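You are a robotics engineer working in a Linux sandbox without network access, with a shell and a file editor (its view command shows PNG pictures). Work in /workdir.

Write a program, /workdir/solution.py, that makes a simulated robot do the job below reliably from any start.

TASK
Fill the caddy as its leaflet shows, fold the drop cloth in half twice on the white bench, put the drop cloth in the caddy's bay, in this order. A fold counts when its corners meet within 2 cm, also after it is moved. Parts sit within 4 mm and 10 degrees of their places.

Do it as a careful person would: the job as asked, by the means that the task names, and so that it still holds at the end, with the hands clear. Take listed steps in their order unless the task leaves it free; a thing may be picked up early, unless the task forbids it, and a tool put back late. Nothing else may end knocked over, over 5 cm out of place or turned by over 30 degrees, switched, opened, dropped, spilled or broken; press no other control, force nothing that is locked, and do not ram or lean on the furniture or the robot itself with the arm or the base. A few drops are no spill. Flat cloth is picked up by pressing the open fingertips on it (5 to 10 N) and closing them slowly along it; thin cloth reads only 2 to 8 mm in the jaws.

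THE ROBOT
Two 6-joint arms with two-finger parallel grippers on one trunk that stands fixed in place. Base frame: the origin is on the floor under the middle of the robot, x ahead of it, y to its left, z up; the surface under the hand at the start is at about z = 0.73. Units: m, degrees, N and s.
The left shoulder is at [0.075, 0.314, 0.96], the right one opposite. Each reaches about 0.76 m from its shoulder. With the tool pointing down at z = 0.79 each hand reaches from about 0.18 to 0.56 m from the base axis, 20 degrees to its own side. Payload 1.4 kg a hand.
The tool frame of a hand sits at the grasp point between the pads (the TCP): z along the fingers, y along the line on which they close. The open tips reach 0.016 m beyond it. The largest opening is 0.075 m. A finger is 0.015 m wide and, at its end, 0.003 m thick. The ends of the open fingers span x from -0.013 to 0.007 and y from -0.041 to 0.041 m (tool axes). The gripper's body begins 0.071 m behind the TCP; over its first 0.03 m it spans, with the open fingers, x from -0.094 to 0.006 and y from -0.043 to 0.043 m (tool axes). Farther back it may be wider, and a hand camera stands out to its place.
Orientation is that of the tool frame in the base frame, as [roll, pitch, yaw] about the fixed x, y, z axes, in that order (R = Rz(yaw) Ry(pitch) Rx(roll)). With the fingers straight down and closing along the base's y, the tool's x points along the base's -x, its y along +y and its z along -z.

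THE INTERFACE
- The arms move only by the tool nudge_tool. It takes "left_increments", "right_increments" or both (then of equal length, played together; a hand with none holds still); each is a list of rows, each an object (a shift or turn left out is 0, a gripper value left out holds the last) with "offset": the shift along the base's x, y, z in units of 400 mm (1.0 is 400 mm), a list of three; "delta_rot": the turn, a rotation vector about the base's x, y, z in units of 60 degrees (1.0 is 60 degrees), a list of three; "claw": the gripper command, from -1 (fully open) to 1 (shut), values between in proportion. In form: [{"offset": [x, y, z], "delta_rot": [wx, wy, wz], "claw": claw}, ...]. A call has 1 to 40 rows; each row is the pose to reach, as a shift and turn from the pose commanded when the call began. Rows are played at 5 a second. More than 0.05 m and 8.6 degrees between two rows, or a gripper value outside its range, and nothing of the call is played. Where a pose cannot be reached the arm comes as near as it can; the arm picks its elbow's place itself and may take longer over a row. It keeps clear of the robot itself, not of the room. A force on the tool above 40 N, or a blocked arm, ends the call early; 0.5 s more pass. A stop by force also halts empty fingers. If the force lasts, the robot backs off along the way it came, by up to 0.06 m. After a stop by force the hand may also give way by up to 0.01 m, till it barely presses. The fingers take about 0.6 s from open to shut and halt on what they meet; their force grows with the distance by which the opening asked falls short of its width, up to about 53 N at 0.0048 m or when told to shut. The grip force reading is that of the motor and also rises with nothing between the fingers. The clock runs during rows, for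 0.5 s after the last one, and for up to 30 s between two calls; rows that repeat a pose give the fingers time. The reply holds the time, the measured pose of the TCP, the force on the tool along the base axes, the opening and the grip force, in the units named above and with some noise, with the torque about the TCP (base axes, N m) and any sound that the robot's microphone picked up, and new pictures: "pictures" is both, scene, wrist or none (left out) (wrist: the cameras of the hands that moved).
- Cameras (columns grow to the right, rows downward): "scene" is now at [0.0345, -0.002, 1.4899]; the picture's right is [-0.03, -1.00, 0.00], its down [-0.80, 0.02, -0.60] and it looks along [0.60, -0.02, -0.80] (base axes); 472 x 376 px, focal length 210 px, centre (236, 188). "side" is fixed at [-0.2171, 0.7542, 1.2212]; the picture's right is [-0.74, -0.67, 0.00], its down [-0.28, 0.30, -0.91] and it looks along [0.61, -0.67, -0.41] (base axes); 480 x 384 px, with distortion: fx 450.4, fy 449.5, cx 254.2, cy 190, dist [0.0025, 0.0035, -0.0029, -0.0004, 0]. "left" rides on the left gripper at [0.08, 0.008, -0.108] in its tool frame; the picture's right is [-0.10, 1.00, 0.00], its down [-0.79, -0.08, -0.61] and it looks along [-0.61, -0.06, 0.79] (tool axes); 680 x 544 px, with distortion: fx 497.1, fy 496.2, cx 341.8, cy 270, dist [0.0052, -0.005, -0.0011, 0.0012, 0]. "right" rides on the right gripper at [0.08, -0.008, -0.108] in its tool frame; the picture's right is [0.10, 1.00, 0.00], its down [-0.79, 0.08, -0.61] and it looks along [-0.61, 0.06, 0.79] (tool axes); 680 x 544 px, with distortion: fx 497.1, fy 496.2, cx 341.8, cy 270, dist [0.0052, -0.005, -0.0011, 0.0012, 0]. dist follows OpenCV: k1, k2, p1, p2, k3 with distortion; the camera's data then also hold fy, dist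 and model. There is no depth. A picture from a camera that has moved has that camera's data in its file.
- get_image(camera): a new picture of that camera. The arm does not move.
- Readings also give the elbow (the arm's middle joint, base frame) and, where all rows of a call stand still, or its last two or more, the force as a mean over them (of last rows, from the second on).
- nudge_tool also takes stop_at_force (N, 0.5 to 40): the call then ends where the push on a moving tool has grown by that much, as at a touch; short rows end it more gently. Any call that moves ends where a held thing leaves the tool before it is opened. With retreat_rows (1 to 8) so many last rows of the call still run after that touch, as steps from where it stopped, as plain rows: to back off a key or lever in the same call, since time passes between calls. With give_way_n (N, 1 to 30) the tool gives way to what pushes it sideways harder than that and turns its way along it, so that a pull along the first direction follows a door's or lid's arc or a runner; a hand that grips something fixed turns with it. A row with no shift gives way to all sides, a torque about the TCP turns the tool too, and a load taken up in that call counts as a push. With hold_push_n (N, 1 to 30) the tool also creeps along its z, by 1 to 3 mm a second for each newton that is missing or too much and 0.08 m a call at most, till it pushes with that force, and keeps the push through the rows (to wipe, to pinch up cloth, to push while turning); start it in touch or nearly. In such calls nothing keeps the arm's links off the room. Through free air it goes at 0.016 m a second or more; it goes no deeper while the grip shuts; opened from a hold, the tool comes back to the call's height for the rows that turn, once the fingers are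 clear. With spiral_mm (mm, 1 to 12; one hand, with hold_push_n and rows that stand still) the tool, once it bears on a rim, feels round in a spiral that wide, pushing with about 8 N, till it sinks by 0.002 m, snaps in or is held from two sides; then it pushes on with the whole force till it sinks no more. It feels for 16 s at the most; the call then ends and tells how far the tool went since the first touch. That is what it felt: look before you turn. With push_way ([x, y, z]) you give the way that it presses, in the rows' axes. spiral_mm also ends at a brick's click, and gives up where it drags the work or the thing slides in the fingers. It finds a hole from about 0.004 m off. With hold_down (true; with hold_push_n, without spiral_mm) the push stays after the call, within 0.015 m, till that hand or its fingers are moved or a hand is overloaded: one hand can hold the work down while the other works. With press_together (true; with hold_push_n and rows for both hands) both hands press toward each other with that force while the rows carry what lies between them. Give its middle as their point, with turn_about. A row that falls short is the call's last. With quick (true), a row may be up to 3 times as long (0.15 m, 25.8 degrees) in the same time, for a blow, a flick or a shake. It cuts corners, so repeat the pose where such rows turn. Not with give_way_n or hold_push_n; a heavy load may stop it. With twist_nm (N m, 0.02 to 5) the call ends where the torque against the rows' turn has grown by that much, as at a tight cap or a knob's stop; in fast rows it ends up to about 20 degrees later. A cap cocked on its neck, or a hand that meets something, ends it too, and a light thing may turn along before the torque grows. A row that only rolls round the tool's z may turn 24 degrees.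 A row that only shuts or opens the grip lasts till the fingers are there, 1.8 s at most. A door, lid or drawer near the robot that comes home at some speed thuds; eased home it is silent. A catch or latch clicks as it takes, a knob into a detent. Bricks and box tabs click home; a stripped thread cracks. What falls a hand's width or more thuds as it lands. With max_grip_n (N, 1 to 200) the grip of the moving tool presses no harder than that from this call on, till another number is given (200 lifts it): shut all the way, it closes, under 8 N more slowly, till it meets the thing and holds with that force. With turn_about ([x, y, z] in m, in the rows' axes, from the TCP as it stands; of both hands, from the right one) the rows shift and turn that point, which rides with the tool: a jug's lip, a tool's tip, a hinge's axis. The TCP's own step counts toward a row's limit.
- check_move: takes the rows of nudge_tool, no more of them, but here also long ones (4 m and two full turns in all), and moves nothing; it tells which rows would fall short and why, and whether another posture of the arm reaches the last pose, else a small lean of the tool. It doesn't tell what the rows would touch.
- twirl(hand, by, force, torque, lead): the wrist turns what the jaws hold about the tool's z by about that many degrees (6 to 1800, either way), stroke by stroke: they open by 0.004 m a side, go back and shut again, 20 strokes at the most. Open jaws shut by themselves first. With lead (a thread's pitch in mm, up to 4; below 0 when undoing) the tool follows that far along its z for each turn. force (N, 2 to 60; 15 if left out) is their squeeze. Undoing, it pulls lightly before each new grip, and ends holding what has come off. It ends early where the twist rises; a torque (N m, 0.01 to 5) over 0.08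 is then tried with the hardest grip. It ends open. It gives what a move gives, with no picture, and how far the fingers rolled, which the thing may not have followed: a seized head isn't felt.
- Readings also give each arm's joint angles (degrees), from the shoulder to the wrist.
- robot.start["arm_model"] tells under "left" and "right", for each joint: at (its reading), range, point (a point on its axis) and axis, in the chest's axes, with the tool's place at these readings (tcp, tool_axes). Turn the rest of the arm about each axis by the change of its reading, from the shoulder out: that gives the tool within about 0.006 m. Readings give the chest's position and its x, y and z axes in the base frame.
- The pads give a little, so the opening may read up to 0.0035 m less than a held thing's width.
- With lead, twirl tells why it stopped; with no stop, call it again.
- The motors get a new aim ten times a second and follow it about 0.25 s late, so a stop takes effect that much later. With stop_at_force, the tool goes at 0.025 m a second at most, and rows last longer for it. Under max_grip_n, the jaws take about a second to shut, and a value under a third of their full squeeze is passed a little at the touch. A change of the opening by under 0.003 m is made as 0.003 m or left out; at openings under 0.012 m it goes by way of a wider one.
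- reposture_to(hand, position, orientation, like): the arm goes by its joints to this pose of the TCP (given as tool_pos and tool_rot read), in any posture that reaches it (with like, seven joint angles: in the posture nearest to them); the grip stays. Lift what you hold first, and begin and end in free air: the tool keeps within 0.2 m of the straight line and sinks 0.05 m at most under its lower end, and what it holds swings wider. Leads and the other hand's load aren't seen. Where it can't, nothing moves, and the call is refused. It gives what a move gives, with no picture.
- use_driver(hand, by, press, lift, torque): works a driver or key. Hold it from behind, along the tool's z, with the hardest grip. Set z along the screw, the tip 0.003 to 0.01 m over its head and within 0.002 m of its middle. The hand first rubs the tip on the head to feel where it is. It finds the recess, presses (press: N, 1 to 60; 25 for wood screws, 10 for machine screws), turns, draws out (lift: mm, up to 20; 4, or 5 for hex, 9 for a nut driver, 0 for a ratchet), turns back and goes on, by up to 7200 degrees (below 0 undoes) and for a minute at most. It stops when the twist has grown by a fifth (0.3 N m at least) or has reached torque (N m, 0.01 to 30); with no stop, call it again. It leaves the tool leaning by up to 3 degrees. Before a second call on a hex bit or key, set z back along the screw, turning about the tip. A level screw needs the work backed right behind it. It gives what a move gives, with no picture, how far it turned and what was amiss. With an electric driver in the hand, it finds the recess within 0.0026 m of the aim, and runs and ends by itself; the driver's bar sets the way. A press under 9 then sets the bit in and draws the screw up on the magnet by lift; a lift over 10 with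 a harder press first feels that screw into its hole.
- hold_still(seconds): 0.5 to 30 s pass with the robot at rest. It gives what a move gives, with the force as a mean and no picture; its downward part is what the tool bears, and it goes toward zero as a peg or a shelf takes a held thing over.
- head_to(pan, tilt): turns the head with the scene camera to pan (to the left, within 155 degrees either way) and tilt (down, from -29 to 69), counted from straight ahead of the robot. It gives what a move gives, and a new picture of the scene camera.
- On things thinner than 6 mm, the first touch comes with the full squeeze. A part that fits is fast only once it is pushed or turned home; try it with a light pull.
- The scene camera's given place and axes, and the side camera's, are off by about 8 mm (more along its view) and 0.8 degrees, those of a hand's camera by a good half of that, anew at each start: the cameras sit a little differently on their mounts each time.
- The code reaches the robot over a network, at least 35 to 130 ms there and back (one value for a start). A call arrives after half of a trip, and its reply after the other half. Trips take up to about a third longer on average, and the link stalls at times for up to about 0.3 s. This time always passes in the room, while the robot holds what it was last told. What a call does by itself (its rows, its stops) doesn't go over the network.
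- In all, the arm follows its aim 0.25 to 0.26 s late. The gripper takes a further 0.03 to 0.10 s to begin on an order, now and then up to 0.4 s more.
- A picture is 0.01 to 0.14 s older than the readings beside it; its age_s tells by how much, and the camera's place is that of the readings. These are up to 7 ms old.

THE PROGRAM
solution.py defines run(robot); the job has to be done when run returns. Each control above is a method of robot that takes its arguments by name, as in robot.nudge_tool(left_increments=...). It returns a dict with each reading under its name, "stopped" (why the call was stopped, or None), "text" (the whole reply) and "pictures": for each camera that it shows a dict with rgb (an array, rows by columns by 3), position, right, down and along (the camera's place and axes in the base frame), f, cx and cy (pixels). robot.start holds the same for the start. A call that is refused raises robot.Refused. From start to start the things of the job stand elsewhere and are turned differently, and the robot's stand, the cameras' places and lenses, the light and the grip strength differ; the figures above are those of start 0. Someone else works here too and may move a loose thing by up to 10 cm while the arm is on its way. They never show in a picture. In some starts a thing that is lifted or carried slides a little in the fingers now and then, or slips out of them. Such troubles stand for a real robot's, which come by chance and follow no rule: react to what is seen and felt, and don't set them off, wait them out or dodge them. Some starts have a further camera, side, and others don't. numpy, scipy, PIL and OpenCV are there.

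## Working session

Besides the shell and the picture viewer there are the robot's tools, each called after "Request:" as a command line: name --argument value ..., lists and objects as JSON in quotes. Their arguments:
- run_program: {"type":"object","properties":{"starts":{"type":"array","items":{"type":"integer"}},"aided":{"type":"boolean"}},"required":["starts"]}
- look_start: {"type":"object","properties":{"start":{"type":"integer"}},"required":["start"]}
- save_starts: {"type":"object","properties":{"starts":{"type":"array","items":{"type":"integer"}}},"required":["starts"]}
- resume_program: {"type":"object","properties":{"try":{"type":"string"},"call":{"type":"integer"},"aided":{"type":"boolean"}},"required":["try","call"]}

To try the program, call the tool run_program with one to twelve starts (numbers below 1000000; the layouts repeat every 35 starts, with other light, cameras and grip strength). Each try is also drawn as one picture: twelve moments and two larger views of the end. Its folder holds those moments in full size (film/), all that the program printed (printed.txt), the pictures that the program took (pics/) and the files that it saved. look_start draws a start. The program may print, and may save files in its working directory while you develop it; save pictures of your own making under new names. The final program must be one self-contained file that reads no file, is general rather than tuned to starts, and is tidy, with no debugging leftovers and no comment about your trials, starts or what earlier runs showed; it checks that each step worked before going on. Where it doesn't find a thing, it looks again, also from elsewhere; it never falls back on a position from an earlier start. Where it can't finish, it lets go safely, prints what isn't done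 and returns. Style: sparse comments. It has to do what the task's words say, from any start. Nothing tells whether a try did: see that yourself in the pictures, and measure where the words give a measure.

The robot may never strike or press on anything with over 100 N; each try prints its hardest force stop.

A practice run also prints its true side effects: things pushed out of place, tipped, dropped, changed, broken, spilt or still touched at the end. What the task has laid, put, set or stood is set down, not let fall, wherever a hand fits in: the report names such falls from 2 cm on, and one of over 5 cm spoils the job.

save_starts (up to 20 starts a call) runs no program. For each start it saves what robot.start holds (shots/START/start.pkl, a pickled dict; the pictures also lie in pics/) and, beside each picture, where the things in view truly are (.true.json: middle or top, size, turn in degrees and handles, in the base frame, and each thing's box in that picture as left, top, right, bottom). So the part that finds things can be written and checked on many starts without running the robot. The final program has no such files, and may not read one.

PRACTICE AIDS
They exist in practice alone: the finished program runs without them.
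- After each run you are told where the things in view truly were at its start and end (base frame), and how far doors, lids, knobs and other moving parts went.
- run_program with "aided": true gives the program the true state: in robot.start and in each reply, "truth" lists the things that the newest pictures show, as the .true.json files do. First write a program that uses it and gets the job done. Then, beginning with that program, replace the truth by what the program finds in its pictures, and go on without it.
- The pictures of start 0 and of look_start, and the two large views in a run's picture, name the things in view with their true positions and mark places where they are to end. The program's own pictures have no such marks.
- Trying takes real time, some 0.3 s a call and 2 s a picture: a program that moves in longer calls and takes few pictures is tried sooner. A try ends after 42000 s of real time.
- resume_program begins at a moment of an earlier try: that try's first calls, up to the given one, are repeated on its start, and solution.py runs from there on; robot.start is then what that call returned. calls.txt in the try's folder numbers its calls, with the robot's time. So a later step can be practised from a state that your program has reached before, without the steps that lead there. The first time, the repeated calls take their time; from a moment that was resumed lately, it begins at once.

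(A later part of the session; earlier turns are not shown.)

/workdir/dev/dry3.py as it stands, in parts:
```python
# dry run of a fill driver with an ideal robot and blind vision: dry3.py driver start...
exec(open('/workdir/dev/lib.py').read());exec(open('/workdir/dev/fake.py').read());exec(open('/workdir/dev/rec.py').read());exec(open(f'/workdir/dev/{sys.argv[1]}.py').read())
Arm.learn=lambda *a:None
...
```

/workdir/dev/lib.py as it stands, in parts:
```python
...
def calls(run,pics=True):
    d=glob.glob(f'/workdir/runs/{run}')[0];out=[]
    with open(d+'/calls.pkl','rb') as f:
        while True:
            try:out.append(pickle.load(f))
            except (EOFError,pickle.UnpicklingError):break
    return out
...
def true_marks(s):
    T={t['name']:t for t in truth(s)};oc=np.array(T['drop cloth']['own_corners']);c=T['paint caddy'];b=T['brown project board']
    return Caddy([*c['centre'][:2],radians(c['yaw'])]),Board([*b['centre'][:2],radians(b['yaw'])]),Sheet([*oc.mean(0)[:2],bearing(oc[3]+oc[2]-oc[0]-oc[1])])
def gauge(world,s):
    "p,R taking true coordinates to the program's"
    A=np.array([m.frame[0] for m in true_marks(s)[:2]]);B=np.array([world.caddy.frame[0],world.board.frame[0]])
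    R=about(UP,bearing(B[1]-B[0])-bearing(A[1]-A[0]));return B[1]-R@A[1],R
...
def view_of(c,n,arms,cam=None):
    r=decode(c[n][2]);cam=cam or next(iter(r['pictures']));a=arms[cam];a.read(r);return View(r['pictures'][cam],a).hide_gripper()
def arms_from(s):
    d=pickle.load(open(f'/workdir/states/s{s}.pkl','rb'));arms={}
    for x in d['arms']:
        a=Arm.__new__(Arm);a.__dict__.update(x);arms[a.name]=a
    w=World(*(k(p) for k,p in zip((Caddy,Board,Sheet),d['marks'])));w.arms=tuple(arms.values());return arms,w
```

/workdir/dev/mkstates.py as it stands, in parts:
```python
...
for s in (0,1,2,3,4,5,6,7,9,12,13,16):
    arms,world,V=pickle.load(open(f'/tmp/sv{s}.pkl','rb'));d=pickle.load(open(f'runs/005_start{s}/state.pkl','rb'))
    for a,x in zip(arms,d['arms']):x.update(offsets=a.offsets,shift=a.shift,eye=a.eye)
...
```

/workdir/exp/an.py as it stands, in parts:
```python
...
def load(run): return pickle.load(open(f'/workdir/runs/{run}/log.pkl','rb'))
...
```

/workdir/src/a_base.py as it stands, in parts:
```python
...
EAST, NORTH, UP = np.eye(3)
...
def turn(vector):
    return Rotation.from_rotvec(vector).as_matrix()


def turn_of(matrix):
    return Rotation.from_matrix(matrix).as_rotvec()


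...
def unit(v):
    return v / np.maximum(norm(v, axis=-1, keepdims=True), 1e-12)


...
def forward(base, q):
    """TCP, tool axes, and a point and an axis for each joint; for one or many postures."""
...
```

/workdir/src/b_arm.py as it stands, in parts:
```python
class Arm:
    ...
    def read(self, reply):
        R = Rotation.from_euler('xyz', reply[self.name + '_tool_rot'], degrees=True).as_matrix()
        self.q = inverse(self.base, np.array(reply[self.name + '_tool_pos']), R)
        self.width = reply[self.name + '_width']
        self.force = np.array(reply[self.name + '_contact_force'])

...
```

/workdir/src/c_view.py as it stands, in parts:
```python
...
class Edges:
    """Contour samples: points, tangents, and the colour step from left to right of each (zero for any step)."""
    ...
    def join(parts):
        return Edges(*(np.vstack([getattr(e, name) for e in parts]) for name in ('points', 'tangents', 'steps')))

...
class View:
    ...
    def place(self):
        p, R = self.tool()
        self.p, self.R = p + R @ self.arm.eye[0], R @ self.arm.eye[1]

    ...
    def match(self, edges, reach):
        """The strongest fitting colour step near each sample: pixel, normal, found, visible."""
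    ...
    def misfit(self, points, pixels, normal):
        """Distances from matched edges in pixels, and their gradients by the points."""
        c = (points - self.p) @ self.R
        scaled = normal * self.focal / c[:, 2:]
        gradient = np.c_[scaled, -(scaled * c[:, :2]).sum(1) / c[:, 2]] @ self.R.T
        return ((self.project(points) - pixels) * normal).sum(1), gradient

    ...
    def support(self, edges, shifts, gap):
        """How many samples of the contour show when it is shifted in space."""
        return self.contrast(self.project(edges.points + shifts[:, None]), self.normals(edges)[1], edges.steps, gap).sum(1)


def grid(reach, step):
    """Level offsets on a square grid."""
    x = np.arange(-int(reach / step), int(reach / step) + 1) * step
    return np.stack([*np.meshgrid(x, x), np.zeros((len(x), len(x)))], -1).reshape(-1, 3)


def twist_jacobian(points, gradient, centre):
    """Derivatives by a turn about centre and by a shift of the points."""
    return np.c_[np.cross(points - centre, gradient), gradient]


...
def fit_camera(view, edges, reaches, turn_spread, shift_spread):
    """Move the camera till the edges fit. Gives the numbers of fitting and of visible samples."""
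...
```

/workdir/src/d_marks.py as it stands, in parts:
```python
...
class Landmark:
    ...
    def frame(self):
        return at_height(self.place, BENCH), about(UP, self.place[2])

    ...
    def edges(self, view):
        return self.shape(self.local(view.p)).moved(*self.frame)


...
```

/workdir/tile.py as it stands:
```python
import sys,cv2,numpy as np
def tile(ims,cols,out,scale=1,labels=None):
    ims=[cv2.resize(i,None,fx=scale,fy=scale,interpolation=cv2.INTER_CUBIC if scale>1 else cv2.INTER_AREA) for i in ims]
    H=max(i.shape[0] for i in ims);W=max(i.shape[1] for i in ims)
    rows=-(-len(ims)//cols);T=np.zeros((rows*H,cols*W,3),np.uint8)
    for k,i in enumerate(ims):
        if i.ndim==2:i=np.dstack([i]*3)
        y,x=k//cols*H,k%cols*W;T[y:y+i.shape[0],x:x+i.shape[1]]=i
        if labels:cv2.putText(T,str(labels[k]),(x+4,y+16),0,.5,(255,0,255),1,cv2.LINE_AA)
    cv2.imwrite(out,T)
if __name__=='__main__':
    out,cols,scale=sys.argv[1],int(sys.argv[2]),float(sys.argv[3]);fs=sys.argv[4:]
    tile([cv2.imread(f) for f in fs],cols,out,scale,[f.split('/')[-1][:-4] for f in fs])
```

```bash
cd /workdir; f(){ awk -v a="$2" -v b="$3" '/^MOVE/{t=$NF} t>=a && t<b' runs/016_start$1/log.txt | grep -v 'held scores' | cut -c1-175; }; echo "== 2"; f 2 145 186; echo "== 7"; f 7 0 30;  echo "== 3"; f 3 0 25 | head -24; f 3 62 137; echo "== 5"; f 5 0 400
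```

```text
== 2
MOVE blue right pitch 40 worth 0.030 [ 0.358  -0.3281  0.736 ] t 145
56 hover right p [0.2762 0.2188 0.8118] pitch 40.1 F [ 0.3 -0.6  2. ] w 0.0524 g 0.1 stop None
   notice blue [0.3066 0.2824 0.7525] [ 0.01 -0.    1.  ] 0.13 0.12
   notice blue [0.2949 0.2636 0.7531] [0.01 0.03 1.  ] 0.28 0.18
MOVE blue right pitch 40 worth 0.030 [ 0.358  -0.3281  0.736 ] t 163
60 hover right p [0.2786 0.2163 0.808 ] pitch 39.7 F [ 0.3 -1.4  1.9] w 0.0524 g 0.1 stop None
   notice blue [0.3035 0.2857 0.7527] [0. 0. 1.] 0.12 0.12
   notice blue [0.2944 0.2654 0.7541] [ 0.02 -0.02  1.  ] 0.33 0.24
MOVE blue right pitch 40 worth 0.030 [ 0.358  -0.3281  0.736 ] t 185
64 hover right p [0.2757 0.2218 0.8116] pitch 40.1 F [ 0.1 -1.9  2.7] w 0.0524 g 0.0 stop None
   notice blue [0.3062 0.2824 0.7532] [0.02 0.   1.  ] 0.14 0.11
   notice blue [0.294  0.2658 0.7549] [ 0.02 -0.02  1.  ] 0.34 0.30
== 7
MOVE red right pitch 45 worth 0.028 [ 0.3167 -0.2221  0.736 ] t 4
2 hover right p [0.306  0.2353 0.8034] pitch 43.2 F [-0.7 -3.3  2.3] w 0.0518 g 0.0 stop None
   notice red [0.3311 0.3281 0.7654] [ 0.01 -0.01  1.  ] 0.13 0.13
   notice red [0.3218 0.2976 0.766 ] [ 0.01 -0.01  1.  ] 0.37 0.25
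MOVE red right pitch 45 worth 0.028 [ 0.3167 -0.2221  0.736 ] t 27
6 hover right p [0.3034 0.2527 0.823 ] pitch 45.1 F [-3.3 -6.6  2.2] w 0.0518 g 0.1 stop None
   notice red [0.3318 0.3424 0.7655] [-0.   -0.02  1.  ] 0.12 0.08
   notice red [0.3211 0.2977 0.7668] [ 0.01 -0.01  1.  ] 0.41 0.36
== 3
MOVE blue right pitch 50 worth 0.030 [ 0.621  -0.4149  0.736 ] t 4
2 hover right p [0.4502 0.1578 0.8271] pitch 51.5 F [-0.2 -1.   2.1] w 0.0520 g 0.0 stop None
   notice blue [0.477  0.1888 0.7681] [ 0.01 -0.02  1.  ] 0.42 0.13
MOVE blue right pitch 50 worth 0.030 [ 0.621  -0.4149  0.736 ] t 11
3 hover right p [0.4437 0.1462 0.8129] pitch 49.7 F [ 3.9  7.3 -2.4] w 0.0520 g 0.0 stop None
   notice blue [0.4873 0.1944 0.765 ] [ 0.01 -0.    1.  ] 0.14 0.14
   notice blue [0.4821 0.1852 0.7659] [0.01 0.   1.  ] 0.36 0.27
MOVE blue right pitch 50 worth 0.030 [ 0.621  -0.4149  0.736 ] t 24
7 hover right p [0.4495 0.1432 0.8158] pitch 50.2 F [0.3 0.5 2.5] w 0.0520 g 0.1 stop None
   notice blue [0.4772 0.1889 0.7676] [ 0.01 -0.02  1.  ] 0.43 0.17
   grasp miss [-0.3 -0.7  1.3] True
9 gripped right p [0.473  0.1852 0.7888] pitch 50.1 F [-5.4 -7.4  1.4] w 0.0291 g 27.4 stop None
10 lifted right p [0.4702 0.1809 0.7954] pitch 48.0 F [ 1.5  0.3 -3.7] w 0.0291 g 27.1 stop None
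   held [29.3  0.5 31.2] 49.2 moved [-0.4  0.5 -0.8] 0.45
11 over right p [ 0.6159 -0.4134  0.8275] pitch 49.0 F [ 6.9 -1.2 -2.4] w 0.0291 g 27.4 stop None
   held [29.1  0.6 31.4] 49.1 moved [-0.1  0.1  0.2] 0.56
   seat [ 3.5 -1.6  2.4]
   held [29.1  0.6 31.4] 49.0 moved [-0.  0.  0.] 0.48
   aim h 8.5 wrist [-2.7 -0.7] tilt 0.1 lag [[-0.27, 1.6], [-0.37, 0.77], [0.1, 0.38]]
   held [29.   0.6 31.5] 48.8 moved [-0.1 -0.   0.1] 0.48
   aim h 8.6 wrist [-1.  -0.4] tilt 0.2 lag [[-0.27, 1.6], [-0.67, 0.82], [0.02, 0.43]]
   held [29.2  0.6 31.4] 49.2 moved [ 0.2  0.  -0.1] 0.49
   aim h 8.7 wrist [ 0.8 -0.4] tilt 0.1 lag [[-0.27, 1.6], [-0.63, 0.81], [0.02, 0.43]]
TRY blue 0 3 r 0.56 aimed [ 0.8 -0.4] at [ 0.9  0.4 -4.7] IN lag2 0.23
MOVE 2 right pitch 50 worth 0.028 [ 0.6583 -0.2615  0.736 ] t 62
21 hover right p [0.498  0.1409 0.8293] pitch 50.9 F [-5.6 -5.1  1.1] w 0.0372 g 0.1 stop None
   notice 2 [0.5635 0.2884 0.7911] [ 0.02 -0.01  1.  ] 0.19 0.07
MOVE 2 left pitch 30 worth 0.021 [0.38   0.1875 0.742 ] t 67
23 hover left p [0.5243 0.2701 0.8386] pitch 29.2 F [ 1.1 -0.3  2.6] w 0.0359 g 0.0 stop None
   notice 2 [0.5539 0.1745 0.7491] [-0.07 -1.   -0.  ] 0.13 0.00
   notice 2 [0.5327 0.1776 0.7899] [ 0.   -0.01  1.  ] 0.28 0.08
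MOVE 2 right pitch 50 worth 0.028 [ 0.6583 -0.2615  0.736 ] t 84
25 hover right p [0.5019 0.1396 0.8443] pitch 50.0 F [-2.9 -3.4  1. ] w 0.0372 g 0.1 stop None
   notice 2 [0.5419 0.2719 0.7506] [-0.79  0.62  0.01] 0.10 0.06
   notice 2 [0.5327 0.1747 0.7897] [-0.    0.01  1.  ] 0.23 0.07
MOVE 2 right pitch 50 worth 0.029 [ 0.6583 -0.2615  0.736 ] t 105
29 hover right p [0.4965 0.1346 0.8399] pitch 49.5 F [-5.7 -6.3  0.3] w 0.0372 g 0.1 stop None
   notice 2 [0.5496 0.2153 0.7914] [ 0.02 -0.01  1.  ] 0.17 0.05
MOVE 2 left pitch 35 worth 0.021 [0.38   0.1875 0.742 ] t 118
31 hover left p [0.5163 0.2411 0.8463] pitch 34.7 F [-0.1  0.3  2.5] w 0.0359 g 0.1 stop None
   notice 2 [0.5399 0.2227 0.7914] [-0.02 -0.04  1.  ] 0.28 0.08
MOVE 2 left pitch 30 worth 0.021 [0.38   0.1875 0.742 ] t 132
32 hover left p [0.5128 0.2466 0.8504] pitch 31.0 F [-6.8  1.   0.6] w 0.0359 g 0.0 stop None
   notice 2 None
   notice 2 [0.5326 0.176  0.7904] [ 0. -0.  1.] 0.25 0.08
== 5
MOVE green left pitch -67 worth 0.014 [ 0.3939 -0.0778  0.745 ] t 4
2 hover left p [0.5806 0.4609 0.8034] pitch 22.5 F [-10.6  -3.7   0.1] w 0.0521 g 0.0 stop None
   notice green [0.6293 0.464  0.7476] [0.95 0.31 0.01] 0.44 0.33
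MOVE green left pitch 120 worth 0.016 [ 0.3124 -0.0788  0.745 ] t 38
3 hover left p [0.5857 0.4591 0.7895] pitch 30.9 F [ 8.1  2.2 -1.1] w 0.0521 g 0.1 stop None
   notice green [0.6292 0.466  0.7488] [0.95 0.31 0.01] 0.42 0.35
   grasp miss [ 1.7 -0.6  1.8] True
6 gripped left p [0.6245 0.4668 0.7569] pitch 31.4 F [-8.6 -2.9  1.4] w 0.0290 g 25.6 stop None
7 lifted left p [0.6235 0.4658 0.7732] pitch 30.8 F [ 1.3  1.9 -3.7] w 0.0290 g 25.5 stop None
   held [20.4 -0.  -3.1] 137.8 moved [ 0.8 -0.  -1.4] 0.26
8 above left p [0.2766 0.1105 0.8534] pitch 50.4 F [-3.6  2.9  0.3] w 0.0290 g 25.3 stop None
   held [17.6  0.1  2.9] 140.7 moved [-2.7  0.1  6. ] 0.20
   down [-43.8  46.1  92.8] short 17.94 [39.1 41.7]
   opening moved [0.4 0.2 0.2]
Traceback (most recent call last):
  File "solution.py", line 1788, in run
    if name in w.world.done or not w.advance(name): break
                                   ~~~~~~~~~^^^^^^
  File "solution.py", line 1621, in advance
    self.deliver(move.arm, held, move.target)
    ~~~~~~~~~~~~^^^^^^^^^^^^^^^^^^^^^^^^^^^^^
  File "solution.py", line 1606, in deliver
    self.set_down(arm, held, move.target, move.spin)
    ~~~~~~~~~~~~~^^^^^^^^^^^^^^^^^^^^^^^^^^^^^^^^^^^
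  File "solution.py", line 1500, in set_down
    self.let_go(arm, target)
    ~~~~~~~~~~~^^^^^^^^^^^^^
  File "solution.py", line 1477, in let_go
    self.move({arm: arm.line([stand_off(p, R)])}, 0.3, rest=1, pictures='wrist')
                    ~~~~~~~~^^^^^^^^^^^^^^^^^^^
  File "solution.py", line 172, in line
    return self.checked(np.vstack(path))
           ~~~~~~~~~~~~^^^^^^^^^^^^^^^^^
  File "solution.py", line 181, in checked
    raise Trouble(f'the {self.name} hand cannot reach')
<run_path>.Trouble: the left hand cannot reach

real 245 sim 59.8 done set()
```

```bash
cd /workdir; f(){ awk -v a="$2" -v b="$3" '/^MOVE/{t=$NF} t>=a && t<b' runs/016_start$1/log.txt | grep -v 'held scores' | cut -c1-175; }; echo "== 12"; f 12 68 127; echo "== 13"; f 13 168 210 | tail -12;  echo "== 16"; f 16 42 400
```

```text
== 12
MOVE 0 right pitch 25 worth 0.035 [ 0.3648 -0.4178  0.736 ] t 68
28 hover right p [ 0.3031 -0.1679  0.8413] pitch 24.6 F [-2.6 -2.8 -1. ] w 0.0356 g 0.1 stop None
   notice 0 [ 0.3267 -0.1508  0.777 ] [-0. -0.  1.] 0.51 0.08
   grasp miss [ 0.6 -2.2  0. ] True
30 gripped right p [ 0.3278 -0.1479  0.7946] pitch 25.7 F [-3.8 -2.5  1.8] w 0.0124 g 34.5 stop None
31 lifted right p [ 0.3272 -0.1488  0.8149] pitch 25.3 F [ 0.4 -0.5 -3.8] w 0.0124 g 34.5 stop None
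   held [30.5 -0.9 58. ] 25.2 moved [-0.6 -0.9 -0.9] 0.42
32 over right p [ 0.3681 -0.4222  0.8518] pitch 25.4 F [0.2 0.8 1.8] w 0.0124 g 34.9 stop None
   held [30.5 -1.  58. ] 25.3 moved [ 0.1 -0.2 -0. ] 0.38
   seat None
34 over right p [ 0.3708 -0.4216  0.849 ] pitch 25.6 F [-3.1  2.3 -0.3] w 0.0124 g 34.1 stop None
   held [30.5 -1.  58. ] 25.2 moved [-0.  0.  0.] 0.36
   seat None
36 over right p [ 0.3717 -0.4205  0.8501] pitch 25.4 F [-5.5  1.8  0.1] w 0.0124 g 34.1 stop None
   held [30.5 -1.  58. ] 25.3 moved [ 0.  0. -0.] 0.33
   seat None
38 over right p [ 0.3682 -0.4202  0.8478] pitch 25.0 F [ 4.3  0.  -1.8] w 0.0124 g 34.2 stop None
   held [30.5 -1.  58. ] 25.3 moved [-0.  0.  0.] 0.37
   seat None
40 above right p [ 0.3307 -0.1486  0.8175] pitch 25.4 F [ 0.2 -0.8  2.4] w 0.0124 g 33.9 stop None
   held [30.4 -0.8 58.1] 25.2 moved [-0.1  0.2  0.1] 0.41
   down [ 0.8 -1.2 -1. ] short 0.74 [0.2 0.2]
   opening moved [-0.1  0.2  0. ]
45 left right p [ 0.3069 -0.165   0.8416] pitch 25.0 F [ 3.8  1.2 -1.4] w 0.0364 g 0.0 stop None
   notice 0 [ 0.3313 -0.1519  0.7768] [-0.01 -0.01  1.  ] 0.53 0.14
MOVE 0 right pitch 25 worth 0.035 [ 0.3675 -0.42    0.736 ] t 126
46 hover right p [ 0.3023 -0.1679  0.8406] pitch 25.0 F [ 3.9  1.5 -0.8] w 0.0364 g 0.0 stop None
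   notice 0 [ 0.3317 -0.1507  0.777 ] [0.02 0.01 1.  ] 0.47 0.12
   grasp miss [0.4 0.2 1.9] True
48 gripped right p [ 0.3329 -0.1502  0.7959] pitch 25.3 F [-2.8 -1.9  1.6] w 0.0124 g 28.9 stop None
49 lifted right p [ 0.3335 -0.15    0.8175] pitch 25.3 F [ 0.4 -0.8 -3.1] w 0.0124 g 28.1 stop None
   held [30.4  0.9 59.5] 24.5 moved [ 0.3  0.9 -1.4] 0.45
50 over right p [ 0.3709 -0.4207  0.8486] pitch 24.4 F [-0.7  2.2  2.7] w 0.0124 g 27.5 stop None
   held [30.5  0.8 59.3] 24.4 moved [ 0.1 -0.1 -0.2] 0.38
   seat None
52 over right p [ 0.3707 -0.4219  0.8497] pitch 24.3 F [ 0.5  0.7 -3.8] w 0.0124 g 28.0 stop None
   held [30.6  0.7 59.3] 24.4 moved [ 0. -0. -0.] 0.38
   seat None
54 over right p [ 0.3718 -0.4218  0.8513] pitch 24.5 F [ 5.1 -0.5 -1.3] w 0.0124 g 27.9 stop None
   held [30.5  0.6 59.4] 24.5 moved [-0.  -0.1  0.1] 0.36
   seat None
56 over right p [ 0.3716 -0.4215  0.8524] pitch 24.8 F [ 3.9 -1.4  0. ] w 0.0124 g 27.8 stop None
   held [30.5  0.6 59.4] 24.5 moved [ 0. -0.  0.] 0.35
   seat None
58 above right p [ 0.3292 -0.145   0.8206] pitch 24.4 F [0.4 0.5 2.1] w 0.0124 g 28.0 stop None
   held [30.4  0.6 59.4] 24.5 moved [-0.1  0.   0.1] 0.45
   down [-0.9  0.1 -1.2] short 0.69 [0.1 0.4]
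   opening moved [-0.1  0.   0.1]
63 left right p [ 0.3054 -0.165   0.845 ] pitch 24.8 F [ 3.9  2.3 -0.8] w 0.0364 g 0.0 stop None
   notice 0 [ 0.3296 -0.1502  0.7773] [-0. -0.  1.] 0.51 0.13
== 13
   push -0.2 [-0.4 -0.9 -0.2]
   opening moved [-0.2  0.2 -0. ]
81 left right p [ 0.3813 -0.1423  0.8291] pitch 25.7 F [ 4.3  3.  -2.3] w 0.0517 g 0.1 stop None
   notice black [ 0.4113 -0.1241  0.7578] [ 0.   -0.01  1.  ] 0.02 0.02
MOVE black right pitch 25 worth 0.031 [ 0.4105 -0.1235  0.736 ] t 202
82 hover right p [ 0.38   -0.1421  0.8258] pitch 24.7 F [-4.8 -2.4 -0.2] w 0.0517 g 0.2 stop None
   notice black [ 0.41   -0.1244  0.7589] [-0.01  0.01  1.  ] 0.01 0.01
   notice black [ 0.4091 -0.1242  0.7588] [0.01 0.01 1.  ] 0.29 0.29
MOVE black right pitch 25 worth 0.031 [ 0.4105 -0.1235  0.736 ] t 207
84 hover right p [ 0.3794 -0.1411  0.8268] pitch 24.8 F [ 4.3  2.4 -1.9] w 0.0520 g 0.0 stop None
   notice black [ 0.4083 -0.125   0.7587] [ 0.   -0.02  1.  ] 0.02 0.02
   notice black [ 0.4094 -0.1245  0.7595] [0.   0.01 1.  ] 0.29 0.29
== 16
MOVE 1 left pitch 40 worth 0.027 [ 0.33   -0.1875  0.73  ] t 42
17 hover left p [0.4295 0.2432 0.8305] pitch 39.3 F [-0.3  0.2  4. ] w 0.0360 g 0.1 stop None
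   notice 1 [0.4791 0.2402 0.7907] [ 0. -0.  1.] 0.40 0.40
   grasp miss [ 0.6 -2.1  0.5] True
19 gripped left p [0.4805 0.2421 0.8   ] pitch 40.5 F [-3.6  1.1  1.6] w 0.0122 g 30.5 stop None
20 lifted left p [0.4818 0.2432 0.8404] pitch 40.4 F [-0.6 -0.6 -4.7] w 0.0122 g 31.2 stop None
   held [37.5 -0.2 44.3] 40.1 moved [-1.  -0.2  0.7] 0.34
21 above left p [ 0.3312 -0.1896  0.8174] pitch 40.3 F [ 0.8 -0.1  2.6] w 0.0122 g 30.5 stop None
   held [37.5 -0.2 44.3] 40.3 moved [ 0. -0. -0.] 0.38
   down [ 1.9 -2.3  8.5] short 1.73 [-0.4  0.8]
   opening moved [-0.1 -0.1 -0.1]
26 left left p [ 0.3103 -0.149   0.8261] pitch 41.0 F [ 3.2 -5.1 -2. ] w 0.0364 g 0.1 stop None
   notice 1 [ 0.3575 -0.2449  0.7373] [-0.43  0.9   0.  ] 0.19 0.16
MOVE 1 right pitch 45 worth 0.023 [ 0.6486 -0.3308  0.736 ] t 72
28 hover right p [ 0.3545 -0.1976  0.8292] pitch 54.7 F [ 3.7  0.1 14.6] w 0.0245 g 2.4 stop None
   notice 1 [ 0.3343 -0.2953  0.7426] [0.18 0.98 0.01] 0.17 0.12
MOVE 1 left pitch -52 worth 0.009 [0.2925 0.225  0.742 ] t 101
30 hover left p [ 0.3284 -0.2441  0.7883] pitch 42.3 F [-3.6  7.2  2.4] w 0.0235 g 0.1 stop None
   notice 1 [ 0.3675 -0.3315  0.7433] [ 0.98 -0.2  -0.01] 0.11 0.07
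   notice 1 [ 0.3158 -0.4605  0.7422] [-0.98  0.18 -0.  ] 0.13 0.00
   notice 1 [ 0.2101 -0.4978  0.7788] [0.05 0.   1.  ] 0.14 0.03
   notice 1 [ 0.593  -0.3035  0.7432] [ 0.98 -0.2   0.01] 0.11 0.04
   notice 1 [ 0.3256 -0.2943  0.7378] [-0.26 -0.97 -0.  ] 0.14 0.11
   notice 1 [ 0.6043 -0.3063  0.7605] [ 1.   -0.09 -0.  ] 0.08 0.03
   notice 1 [ 0.3538 -0.4642  0.7419] [-0.98  0.18  0.01] 0.14 0.09
   notice 1 [ 0.586  -0.4397  0.7607] [0.2  0.98 0.01] 0.13 0.07
   notice 1 [ 0.5866 -0.4739  0.761 ] [ 0. -1.  0.] 0.12 0.02
   notice 1 [ 0.6068 -0.303   0.761 ] [ 0.99 -0.13  0.  ] 0.06 0.05
   notice 1 [ 0.2133 -0.1117  0.737 ] [1.   0.02 0.  ] 0.11 0.03
   notice 1 [0.5008 0.2113 0.7486] [ 0.09  1.   -0.  ] 0.13 0.00
   notice 1 [ 0.5893 -0.4686  0.7605] [-0.08 -1.   -0.01] 0.10 0.10
   notice 1 [0.7063 0.182  0.736 ] [-0.  1.  0.] 0.06 0.02
   notice 1 [0.4459 0.2229 0.7495] [ 0.05  1.   -0.  ] 0.11 0.04
   notice 1 [0.4818 0.2174 0.7474] [-0.01 -1.   -0.  ] 0.10 0.05
   notice 1 [0.7061 0.1547 0.7373] [-0.2  -0.98  0.  ] 0.13 0.06
   notice 1 [0.2606 0.42   0.7785] [ 0.   -0.02  1.  ] 0.08 0.05
   notice 1 [0.4889 0.2832 0.7916] [ 0.02 -0.02  1.  ] 0.13 0.00
   notice 1 [0.5261 0.5506 0.7386] [-0.01  1.    0.02] 0.08 0.07
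Traceback (most recent call last):
  File "solution.py", line 1788, in run
    if name in w.world.done or not w.advance(name): break
                                   ~~~~~~~~~^^^^^^
  File "solution.py", line 1619, in advance
    held = self.take(move.arm, move.held)
  File "solution.py", line 1437, in take
    self.search(name)
    ~~~~~~~~~~~^^^^^^
  File "solution.py", line 1418, in search
    raise Trouble(f'{Part(name, last)} was not found')
<run_path>.Trouble: brush 2 was not found

real 752 sim 213.0 done {'white'}
```

```bash
cd /workdir; cat > dev/t_kin.py <<'E'
# measured camera poses (true frame) for all wrist pictures of a start -> v/kinN.pkl
exec(open('/workdir/dev/lib.py').read())
for s in map(int,sys.argv[1:]):
    arms,W=arms_from(s);gp,gR=gauge(W,s);marks=true_marks(s);out=[]
    # landmarks in the program's frame at their true relative places
    marks=[type(m)([*(gR@m.frame[0]+gp)[:2],m.place[2]+turn_of(gR)[2]]) for m in marks]
    for run in (f'005_start{s}',f'016_start{s}'):
        c=calls(run);last={h:None for h in arms};way={h:np.zeros(6) for h in arms}
        for n,(name,k,r) in enumerate(c):
            if 'left_tool_pos' not in r:continue
            for h,a in arms.items():
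                a.read(r)
                if last[h] is not None:way[h]=np.where(np.abs(a.q-last[h])>.003,np.sign(a.q-last[h]),way[h])
                last[h]=a.q
            for cam in (r.get('pictures') or {}) if n else ():
                if cam not in arms:continue
                v=view_of(c,n,arms,cam)
                if arms[cam].width<.035:v.hidden[215:,230:450]=1
                p0,R0=v.p,v.R;E=Edges.join([m.edges(v) for m in marks]);E=E[norm(E.points-v.p,axis=1)<.55]
                E=E[((E.points-v.p)@v.R[:,2])>.05]
                best=None
                for dz in (0,.008,-.008):
                    v.p,v.R=p0+dz*UP,R0;sh=grid(.016,.002);v.p=v.p-sh[v.support(E,sh,5).argmax()]
                    f,vis=fit_camera(v,E,(12,8,5,3,2,2),.02,.01)
                    if best is None or f>best[0]:best=f,vis,v.p,v.R
                f,vis,v.p,v.R=best
                if f<25 or f<.45*vis:continue
                px,nm,found,_=v.match(E,2);res,g=v.misfit(E.points[found],px[found],nm[found]);J=twist_jacobian(E.points[found],g,v.p)
                out.append(dict(run=run[:3],n=n,arm=cam,q=v.q,p=v.p,R=v.R,H=J.T@J/max(1,len(J)/40),f=f,way=way[cam].copy(),p0=p0,R0=R0,width=arms[cam].width))
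    pickle.dump(dict(views=out,eye={h:a.eye for h,a in arms.items()},cal={h:(a.offsets,a.shift) for h,a in arms.items()}),open(f'/workdir/v/kin{s}.pkl','wb'))
    print(s,{h:[sum(o['arm']==h and o['run']==r for o in out) for r in ('005','016')] for h in arms},flush=True)
E
export OMP_NUM_THREADS=1; time (python dev/t_kin.py 0 1 2 3 4 5 & python dev/t_kin.py 6 7 9 12 13 16; wait)
```

```text
6 {'left': [8, 6], 'right': [8, 24]}
0 {'left': [8, 12], 'right': [8, 29]}
7 {'left': [8, 11], 'right': [8, 13]}
1 {'left': [8, 6], 'right': [8, 27]}
9 {'left': [8, 10], 'right': [8, 22]}
2 {'left': [8, 13], 'right': [8, 24]}
3 {'left': [8, 12], 'right': [8, 21]}
12 {'left': [8, 5], 'right': [8, 33]}
4 {'left': [8, 8], 'right': [8, 25]}
13 {'left': [8, 15], 'right': [8, 30]}
5 {'left': [8, 2], 'right': [8, 0]}
16 {'left': [8, 13], 'right': [8, 20]}
real	0m38.355s
user	1m10.639s
sys	0m0.766s
```

```bash
cd /workdir; cat > dev/t_kin2.py <<'E'
exec(open('/workdir/dev/lib.py').read())
def torques(base,q):
    p,R,o,ax=forward(base,q)
    ms=[(.5*(o[1]+o[2]),1.0,1),(o[2],.5,1),(.5*(o[2]+o[3]),.6,2),(o[3],.4,2),(o[4],.4,3),(.5*(o[4]+p),.7,5)]
    return np.array([sum(m*np.cross(c-o[j],-9.8*UP)@ax[j] for c,m,k in ms if k>=j) for j in range(6)])
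GROUPS=dict(off=radians([3]*6),shift=[.012]*3,eye=[.002]*3+[.004]*3,tilt=[.02]*2,links=[.005]*4,grav=[.003,.003,.01],gain=[.01]*6,back=radians([.3]*6),gsign=radians([.5]*3))
def model(P,arm,o,eye):
    base=np.array([.06,.3 if arm=='left' else -.3,0]);q=o['q']+P['off']
    if 'gain' in P:q=q+P['gain']*o['q']
    if 'back' in P:q=q+P['back']*o['way']
    if 'grav' in P:q=q+np.r_[0,P['grav']*o['tau'][1:4],0,0]
    if 'gsign' in P:q=q+np.r_[0,0,0,P['gsign']*np.tanh(o['tau'][3:]/.05)]
    p,R,og,ax=forward(base,q)
    if 'links' in P:
        p=p+sum(l*unit(b-a) for l,a,b in zip(P['links'],og[1:],[*og[2:5],p]))
    e=P.get('eye',np.zeros(6));p,R=p+R@(eye[0]+e[:3]),R@eye[1]@turn(e[3:])
    J=np.r_[ax.T,np.cross(ax,p-og).T]
    if 'tilt' in P:
        T=turn([*P['tilt'],0]);c=base+.96*UP;p,R=c+T@(p-c),T@R
    return p+P['shift'],R,J
def fit(D,arm,groups,train):
    V=[o for o in D['views'] if o['arm']==arm];base=np.array([.06,.3 if arm=='left' else -.3,0])
    for o in V:
        if 'tau' not in o:
            o['tau']=torques(base,o['q']);J=model(dict(off=np.zeros(6),shift=0),arm,o,D['eye'][arm])[2]
            C=np.linalg.inv(o['H']/.6**2+np.eye(6)*1e2)+J@np.diag(radians([.15]*6)**2)@J.T;o['W']=np.linalg.cholesky(np.linalg.inv(C)).T
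    sp=np.concatenate([GROUPS[g] for g in groups]);cuts=np.cumsum([len(GROUPS[g]) for g in groups])[:-1]
    un=lambda x:dict(zip(groups,np.split(x*sp,cuts)))
    def err(x,o):
        p,R,_=model(un(x),arm,o,D['eye'][arm]);return np.r_[turn_of(R@o['R'].T),p-o['p']]
    T=[o for o in V if train(o)]
    x=np.zeros(len(sp));x[:9]=np.r_[D['cal'][arm]]/sp[:9]
    x=least_squares(lambda x:np.r_[np.concatenate([o['W']@err(x,o) for o in T]),x],x,loss='soft_l1',f_scale=2,max_nfev=12).x
    def tcp(o):
        e=err(x,o);return e[3:]+np.cross(e[:3],o['R'][:,2]*.17)
    return un(x),V,np.array([norm(o['W']@err(x,o)) for o in V]),np.array([tcp(o) for o in V])
if __name__=='__main__':
  for extra in sys.argv[1:]:
    groups=['off','shift']+[g for g in extra.split('+') if g!='none'];res=[];Ps=[]
    for s in (0,2,3,6,7,13,16):
        D=pickle.load(open(f'/workdir/v/kin{s}.pkl','rb'))
        for arm in ('left','right'):
            P,V,chi,e=fit(D,arm,groups,lambda o:True);res.append(np.sqrt(np.mean(np.minimum(chi,8)**2)));Ps.append(np.concatenate([P[g] for g in groups[2:]]+[[]]))
    print(extra,'rms chi',np.round(res,1),'mean %.2f'%np.mean(res),flush=True)
    if len(groups)>2:print('   mean',np.mean(Ps,0),'sd',np.std(Ps,0))
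E
export OMP_NUM_THREADS=1; time (python dev/t_kin2.py none eye tilt links gsign > /tmp/k1.txt & python dev/t_kin2.py grav gain back > /tmp/k2.txt; wait); cat /tmp/k1.txt /tmp/k2.txt
```

```text
none rms chi [5.4 3.8 5.3 5.6 3.6 4.9 4.1 3.8 4.8 4.9 4.1 3.6 6.  5.4] mean 4.67
eye rms chi [5.2 3.5 4.6 5.8 3.5 4.8 3.7 3.7 4.4 4.8 3.8 3.6 5.5 5.3] mean 4.44
   mean [ 0.001  -0.0004 -0.002  -0.0029 -0.0027 -0.0017] sd [0.0016 0.0011 0.0025 0.0029 0.0029 0.0025]
tilt rms chi [4.  3.6 4.7 3.9 3.2 3.8 4.  3.7 3.9 4.5 3.7 3.6 4.8 5.2] mean 4.04
   mean [ 0.0039 -0.015 ] sd [0.0053 0.0066]
links rms chi [5.2 3.3 4.7 5.6 3.5 4.9 3.8 3.8 4.5 4.3 3.7 3.5 5.5 4.7] mean 4.34
   mean [ 0.0005 -0.003  -0.0063  0.0015] sd [0.0027 0.0032 0.0042 0.0043]
gsign rms chi [5.3 3.7 5.3 5.4 3.6 4.9 4.  3.8 4.7 4.6 4.  3.5 5.9 5.4] mean 4.58
   mean [ 0.0014 -0.0001  0.0027] sd [0.0035 0.0045 0.0203]
grav rms chi [5.  3.7 4.9 5.6 3.6 4.8 3.9 3.7 4.6 4.3 3.9 3.5 5.5 5.2] mean 4.44
   mean [0.0016 0.0037 0.0031] sd [0.001  0.006  0.0081]
gain rms chi [4.8 3.3 4.8 5.5 3.6 4.8 3.7 3.6 4.4 4.  3.8 3.5 5.6 5.2] mean 4.33
   mean [ 0.0012  0.0115 -0.0041 -0.0018  0.0061 -0.0017] sd [0.0069 0.0108 0.0098 0.0065 0.0118 0.004 ]
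back rms chi [5.2 3.5 5.  5.2 3.4 4.4 3.9 3.7 4.4 4.5 3.9 3.4 5.7 5.2] mean 4.39
   mean [-0.0028 -0.0001 -0.0018 -0.0004 -0.0001 -0.0008] sd [0.001  0.0024 0.0025 0.0019 0.0015 0.0033]
real	1m21.191s
user	2m27.606s
sys	0m0.161s
```

```bash
cd /workdir; export OMP_NUM_THREADS=1; time (python dev/t_kin2.py tilt+back tilt+back+eye tilt+back+eye+grav > /tmp/k1.txt & python dev/t_kin2.py tilt+back+eye+links tilt+back+eye+gain > /tmp/k2.txt; wait); cat /tmp/k1.txt /tmp/k2.txt
cat > /tmp/k3.py <<'E'
__name__='x'
exec(open('/workdir/dev/t_kin2.py').read())
for s,arm in ((7,'right'),(16,'left')):
    D=pickle.load(open(f'/workdir/v/kin{s}.pkl','rb'))
    P,V,chi,e=fit(D,arm,['off','shift'],lambda o:o['run']=='005');P2,V,chi2,e2=fit(D,arm,['off','shift','tilt','back','eye'],lambda o:True)
    print(s,arm,P['shift'],np.degrees(P['off']),'\n  ',P2['shift'],np.degrees(P2['off']),P2['tilt'])
    for o,a,b,c,d in zip(V,chi,e,chi2,e2):print(o['run'],o['n'],o['f'],o['p'].round(2),'%.1f'%a,(1000*b).round(1),'%.1f'%c,(1000*d).round(1))
E
python /tmp/k3.py
```

```text
tilt+back rms chi [3.8 3.3 4.6 3.9 3.  3.6 3.8 3.6 3.6 4.2 3.6 3.3 4.5 5. ] mean 3.84
   mean [ 0.0041 -0.0145 -0.0026 -0.0006 -0.0016 -0.0005 -0.0002 -0.0005] sd [0.0047 0.0067 0.0009 0.0019 0.0014 0.0017 0.0013 0.0012]
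tilt+back+eye rms chi [3.7 3.1 4.2 3.7 2.9 3.5 3.4 3.5 3.5 4.2 3.4 3.2 4.4 5. ] mean 3.68
   mean [ 0.0037 -0.0136 -0.0029 -0.0008 -0.0015 -0.0004 -0.0005 -0.0004  0.0004 -0.0003 -0.0011 -0.0022 -0.0021 -0.0013] sd [0.0048 0.0069 0.0008 0.0016 0.0011 0.0015 0.0013 0.0011 0.0016 0.001  0.0021 0.0034 0.003  0.0024]
tilt+back+eye+grav rms chi [3.5 3.  4.1 3.5 2.9 3.4 3.2 3.4 3.3 4.  3.3 3.1 4.3 4.9] mean 3.55
   mean [ 0.0038 -0.0131 -0.0029 -0.0014 -0.001   0.0001 -0.0005 -0.0004  0.0005 -0.0003 -0.0011 -0.0024 -0.002  -0.0013  0.0009  0.0018  0.0042] sd [0.0043 0.0068 0.0009 0.0014 0.001  0.0014 0.0013 0.0012 0.0015 0.001  0.0018 0.0027 0.0029 0.0023 0.001  0.0028 0.0071]
tilt+back+eye+links rms chi [3.5 2.9 4.1 3.3 2.9 3.4 3.2 3.4 3.3 3.9 3.2 3.1 4.3 4.4] mean 3.49
   mean [ 0.0041 -0.0133 -0.0027 -0.0009 -0.0014 -0.0004 -0.0004 -0.0004  0.0004 -0.0004 -0.0003 -0.0024 -0.0017 -0.001   0.0005 -0.0026 -0.0011 -0.001 ] sd [0.0042 0.0069 0.001  0.0014 0.0011 0.0014 0.0011 0.0011 0.0012 0.001  0.0004 0.0032 0.0028 0.0023 0.0026 0.0026 0.0034 0.0025]
tilt+back+eye+gain rms chi [3.3 2.9 4.  3.4 2.9 3.2 3.1 3.3 3.2 3.7 3.2 3.1 4.2 4.7] mean 3.44
   mean [ 0.004  -0.0126 -0.0027 -0.0012 -0.0007 -0.     -0.0006 -0.0001  0.0008 -0.0003 -0.0012 -0.0022 -0.0023 -0.0014  0.0009  0.0048 -0.0053 -0.0039  0.0015 -0.0026] sd [0.0039 0.0068 0.0009 0.0014 0.0006 0.0014 0.0012 0.0015 0.0014 0.001  0.0017 0.0028 0.0031 0.0024 0.0046 0.0086 0.0071 0.0071 0.0075 0.0038]
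7 right [-0.0029  0.0111 -0.0031] [ 1.2222 -1.5517  1.3496 -1.9417 -1.5815  1.9239] 
   [-0.0039  0.0117 -0.0097] [ 1.1026 -0.6476  0.4089 -0.8865 -1.0966  1.8547] [-0.0075 -0.0129]
005 3 199 [ 0.18 -0.29  1.1 ] 2.4 [-1.3  0.9 -0.1] 2.5 [0.3 1.  1.3]
005 4 149 [ 0.19 -0.19  1.01] 3.1 [-0.1  2.2 -0.6] 5.0 [-0.2  2.1  0.8]
005 5 146 [ 0.21 -0.28  1.02] 3.8 [-1.1 -0.6  0.6] 4.4 [-0.5 -0.1  1.3]
005 6 183 [ 0.18 -0.42  1.  ] 4.5 [-0.9 -1.7 -1.9] 1.1 [-0.2 -0.6  0.2]
005 7 112 [ 0.27 -0.14  1.03] 4.8 [0.2 4.  1.4] 5.8 [-0.2  4.2 -1. ]
005 8 73 [ 0.33 -0.06  0.99] 7.0 [2.6 3.9 3.4] 6.3 [-0.6  3.6  0.9]
005 9 139 [ 0.26 -0.29  1.04] 3.8 [-0.9 -0.   1.4] 4.7 [2.2 1.4 1.7]
005 10 90 [ 0.19 -0.23  1.02] 5.1 [ 1.1 -2.4 -0.9] 3.7 [ 0.3 -0.7  0.3]
016 6 34 [0.26 0.1  0.84] 14.4 [-0.2 14.  10.6] 12.6 [1.4 9.1 1. ]
016 14 39 [0.26 0.11 0.84] 7.8 [ 0.5  5.4 12.6] 2.6 [2.1 0.4 3. ]
016 36 71 [ 0.21 -0.21  0.91] 16.6 [-1.2 -3.9 11.3] 15.4 [-0.1 -5.1 10.1]
016 37 93 [ 0.22 -0.22  0.92] 7.4 [-2.   2.  -0.9] 4.9 [-0.1  1.3 -0.5]
016 41 86 [ 0.24 -0.2   0.89] 6.3 [-0.3  0.5  2.5] 2.2 [-1.3 -0.8 -1.4]
016 42 40 [ 0.2  -0.26  0.94] 4.9 [-1.1 -2.5 -3.3] 2.7 [-0.  -1.  -1.7]
016 43 45 [ 0.2  -0.27  0.9 ] 4.7 [-1.9 -1.9 -2.7] 1.1 [-0.3 -0.6 -0.5]
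016 44 47 [ 0.2  -0.27  0.9 ] 4.4 [-1.6 -1.4 -2.7] 1.0 [-0.1 -0.1 -0.5]
016 45 46 [ 0.2  -0.27  0.9 ] 4.7 [-1.5 -1.5 -2.8] 1.3 [ 0.1 -0.2 -0.6]
016 46 47 [ 0.2  -0.27  0.9 ] 4.2 [-1.2 -0.9 -2.5] 1.4 [-0.2 -0.5 -0.3]
016 47 44 [ 0.2  -0.27  0.9 ] 5.0 [-1.4 -1.6 -3. ] 2.7 [ 0.4 -1.5 -0.6]
016 48 45 [ 0.2  -0.27  0.9 ] 3.9 [-1.6 -1.  -2.3] 2.1 [-0.4 -0.7 -0.2]
016 53 66 [ 0.18 -0.23  0.93] 4.4 [-0.7 -0.5 -3. ] 4.1 [-2.8  0.9 -3.4]
16 left [ 0.0181 -0.0006 -0.0053] [ 0.5339 -1.5517  1.3689  1.0002  1.1964  5.4478] 
   [ 0.0164  0.0033 -0.0074] [ 0.1812 -0.0401  1.1251  1.0691  0.5528  5.232 ] [ 0.0092 -0.025 ]
005 4 110 [0.22 0.29 1.1 ] 2.4 [-0.7  0.3 -1.3] 1.5 [ 0.3 -0.1 -0.7]
005 5 107 [0.21 0.29 1.08] 3.6 [-0.7 -0.6  0.5] 2.6 [ 1.  -0.6  1.2]
005 6 80 [0.33 0.22 1.07] 2.8 [ 0.3 -0.2 -0.1] 1.8 [-0.9  0.   0.3]
005 7 69 [0.4  0.29 1.05] 4.3 [1.2 1.1 2.2] 5.3 [0.8 1.1 2.5]
005 8 91 [0.46 0.37 1.01] 3.6 [ 0.5 -0.6  2.2] 3.0 [ 0.3 -0.1  3.2]
005 9 73 [0.3  0.18 0.99] 2.6 [ 0.8 -1.7  1. ] 1.7 [ 0.4 -0.7  1.3]
005 10 70 [0.4  0.16 1.01] 6.6 [-3.  -3.7  0.3] 6.5 [-4.9 -2.  -2.2]
005 11 105 [0.3  0.26 1.02] 2.1 [ 1.3 -0.6  0.7] 2.0 [ 0.8  0.  -0.2]
016 17 74 [0.3  0.27 0.86] 4.6 [-0.8 -0.6 -1. ] 6.9 [-1.2  2.   0.3]
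016 20 49 [0.35 0.28 0.88] 24.5 [  9.2 -10.1  -7. ] 19.0 [ 6.8 -8.6 -7.5]
016 21 105 [ 0.27 -0.07  0.84] 9.4 [ 5.  -5.2 11.4] 2.3 [ 1.6  1.2 -0.5]
016 22 93 [ 0.27 -0.07  0.82] 11.0 [ 4.5 -5.3 12. ] 2.2 [2.  0.3 2. ]
016 26 102 [ 0.25 -0.03  0.85] 9.8 [ 3.2 -5.5 11.4] 1.7 [ 0.4 -0.6  1.3]
016 30 25 [ 0.34 -0.12  0.81] 9.4 [ 0.  -5.4 15.6] 2.1 [-3.   3.4  1.1]
016 41 85 [0.21 0.12 1.03] 7.2 [1.8 2.5 4.1] 4.5 [0.  3.7 0.5]
016 42 89 [0.33 0.14 1.02] 8.5 [ 7.7 -0.4  0.6] 6.7 [ 3.2 -1.3 -2.8]
016 44 60 [0.43 0.14 0.99] 5.4 [ 5.  -1.7  1.2] 3.6 [ 0.9 -2.7 -1.6]
016 45 82 [0.23 0.27 1.05] 3.5 [-2.4  2.6 -0.5] 2.1 [-1.2  1.7 -0.6]
016 46 62 [0.36 0.26 1.03] 9.4 [-1.6  5.5  2. ] 10.1 [-2.1  4.5  1.8]
016 47 31 [0.41 0.28 0.99] 5.2 [ 3.5 -0.  -2.3] 4.1 [ 3.4 -1.8 -0.2]
016 48 27 [0.18 0.4  1.04] 8.0 [-4.1  0.6 -8.1] 4.1 [ 0.7  2.4 -6.7]
real	1m35.955s
user	2m57.102s
sys	0m0.129s
```

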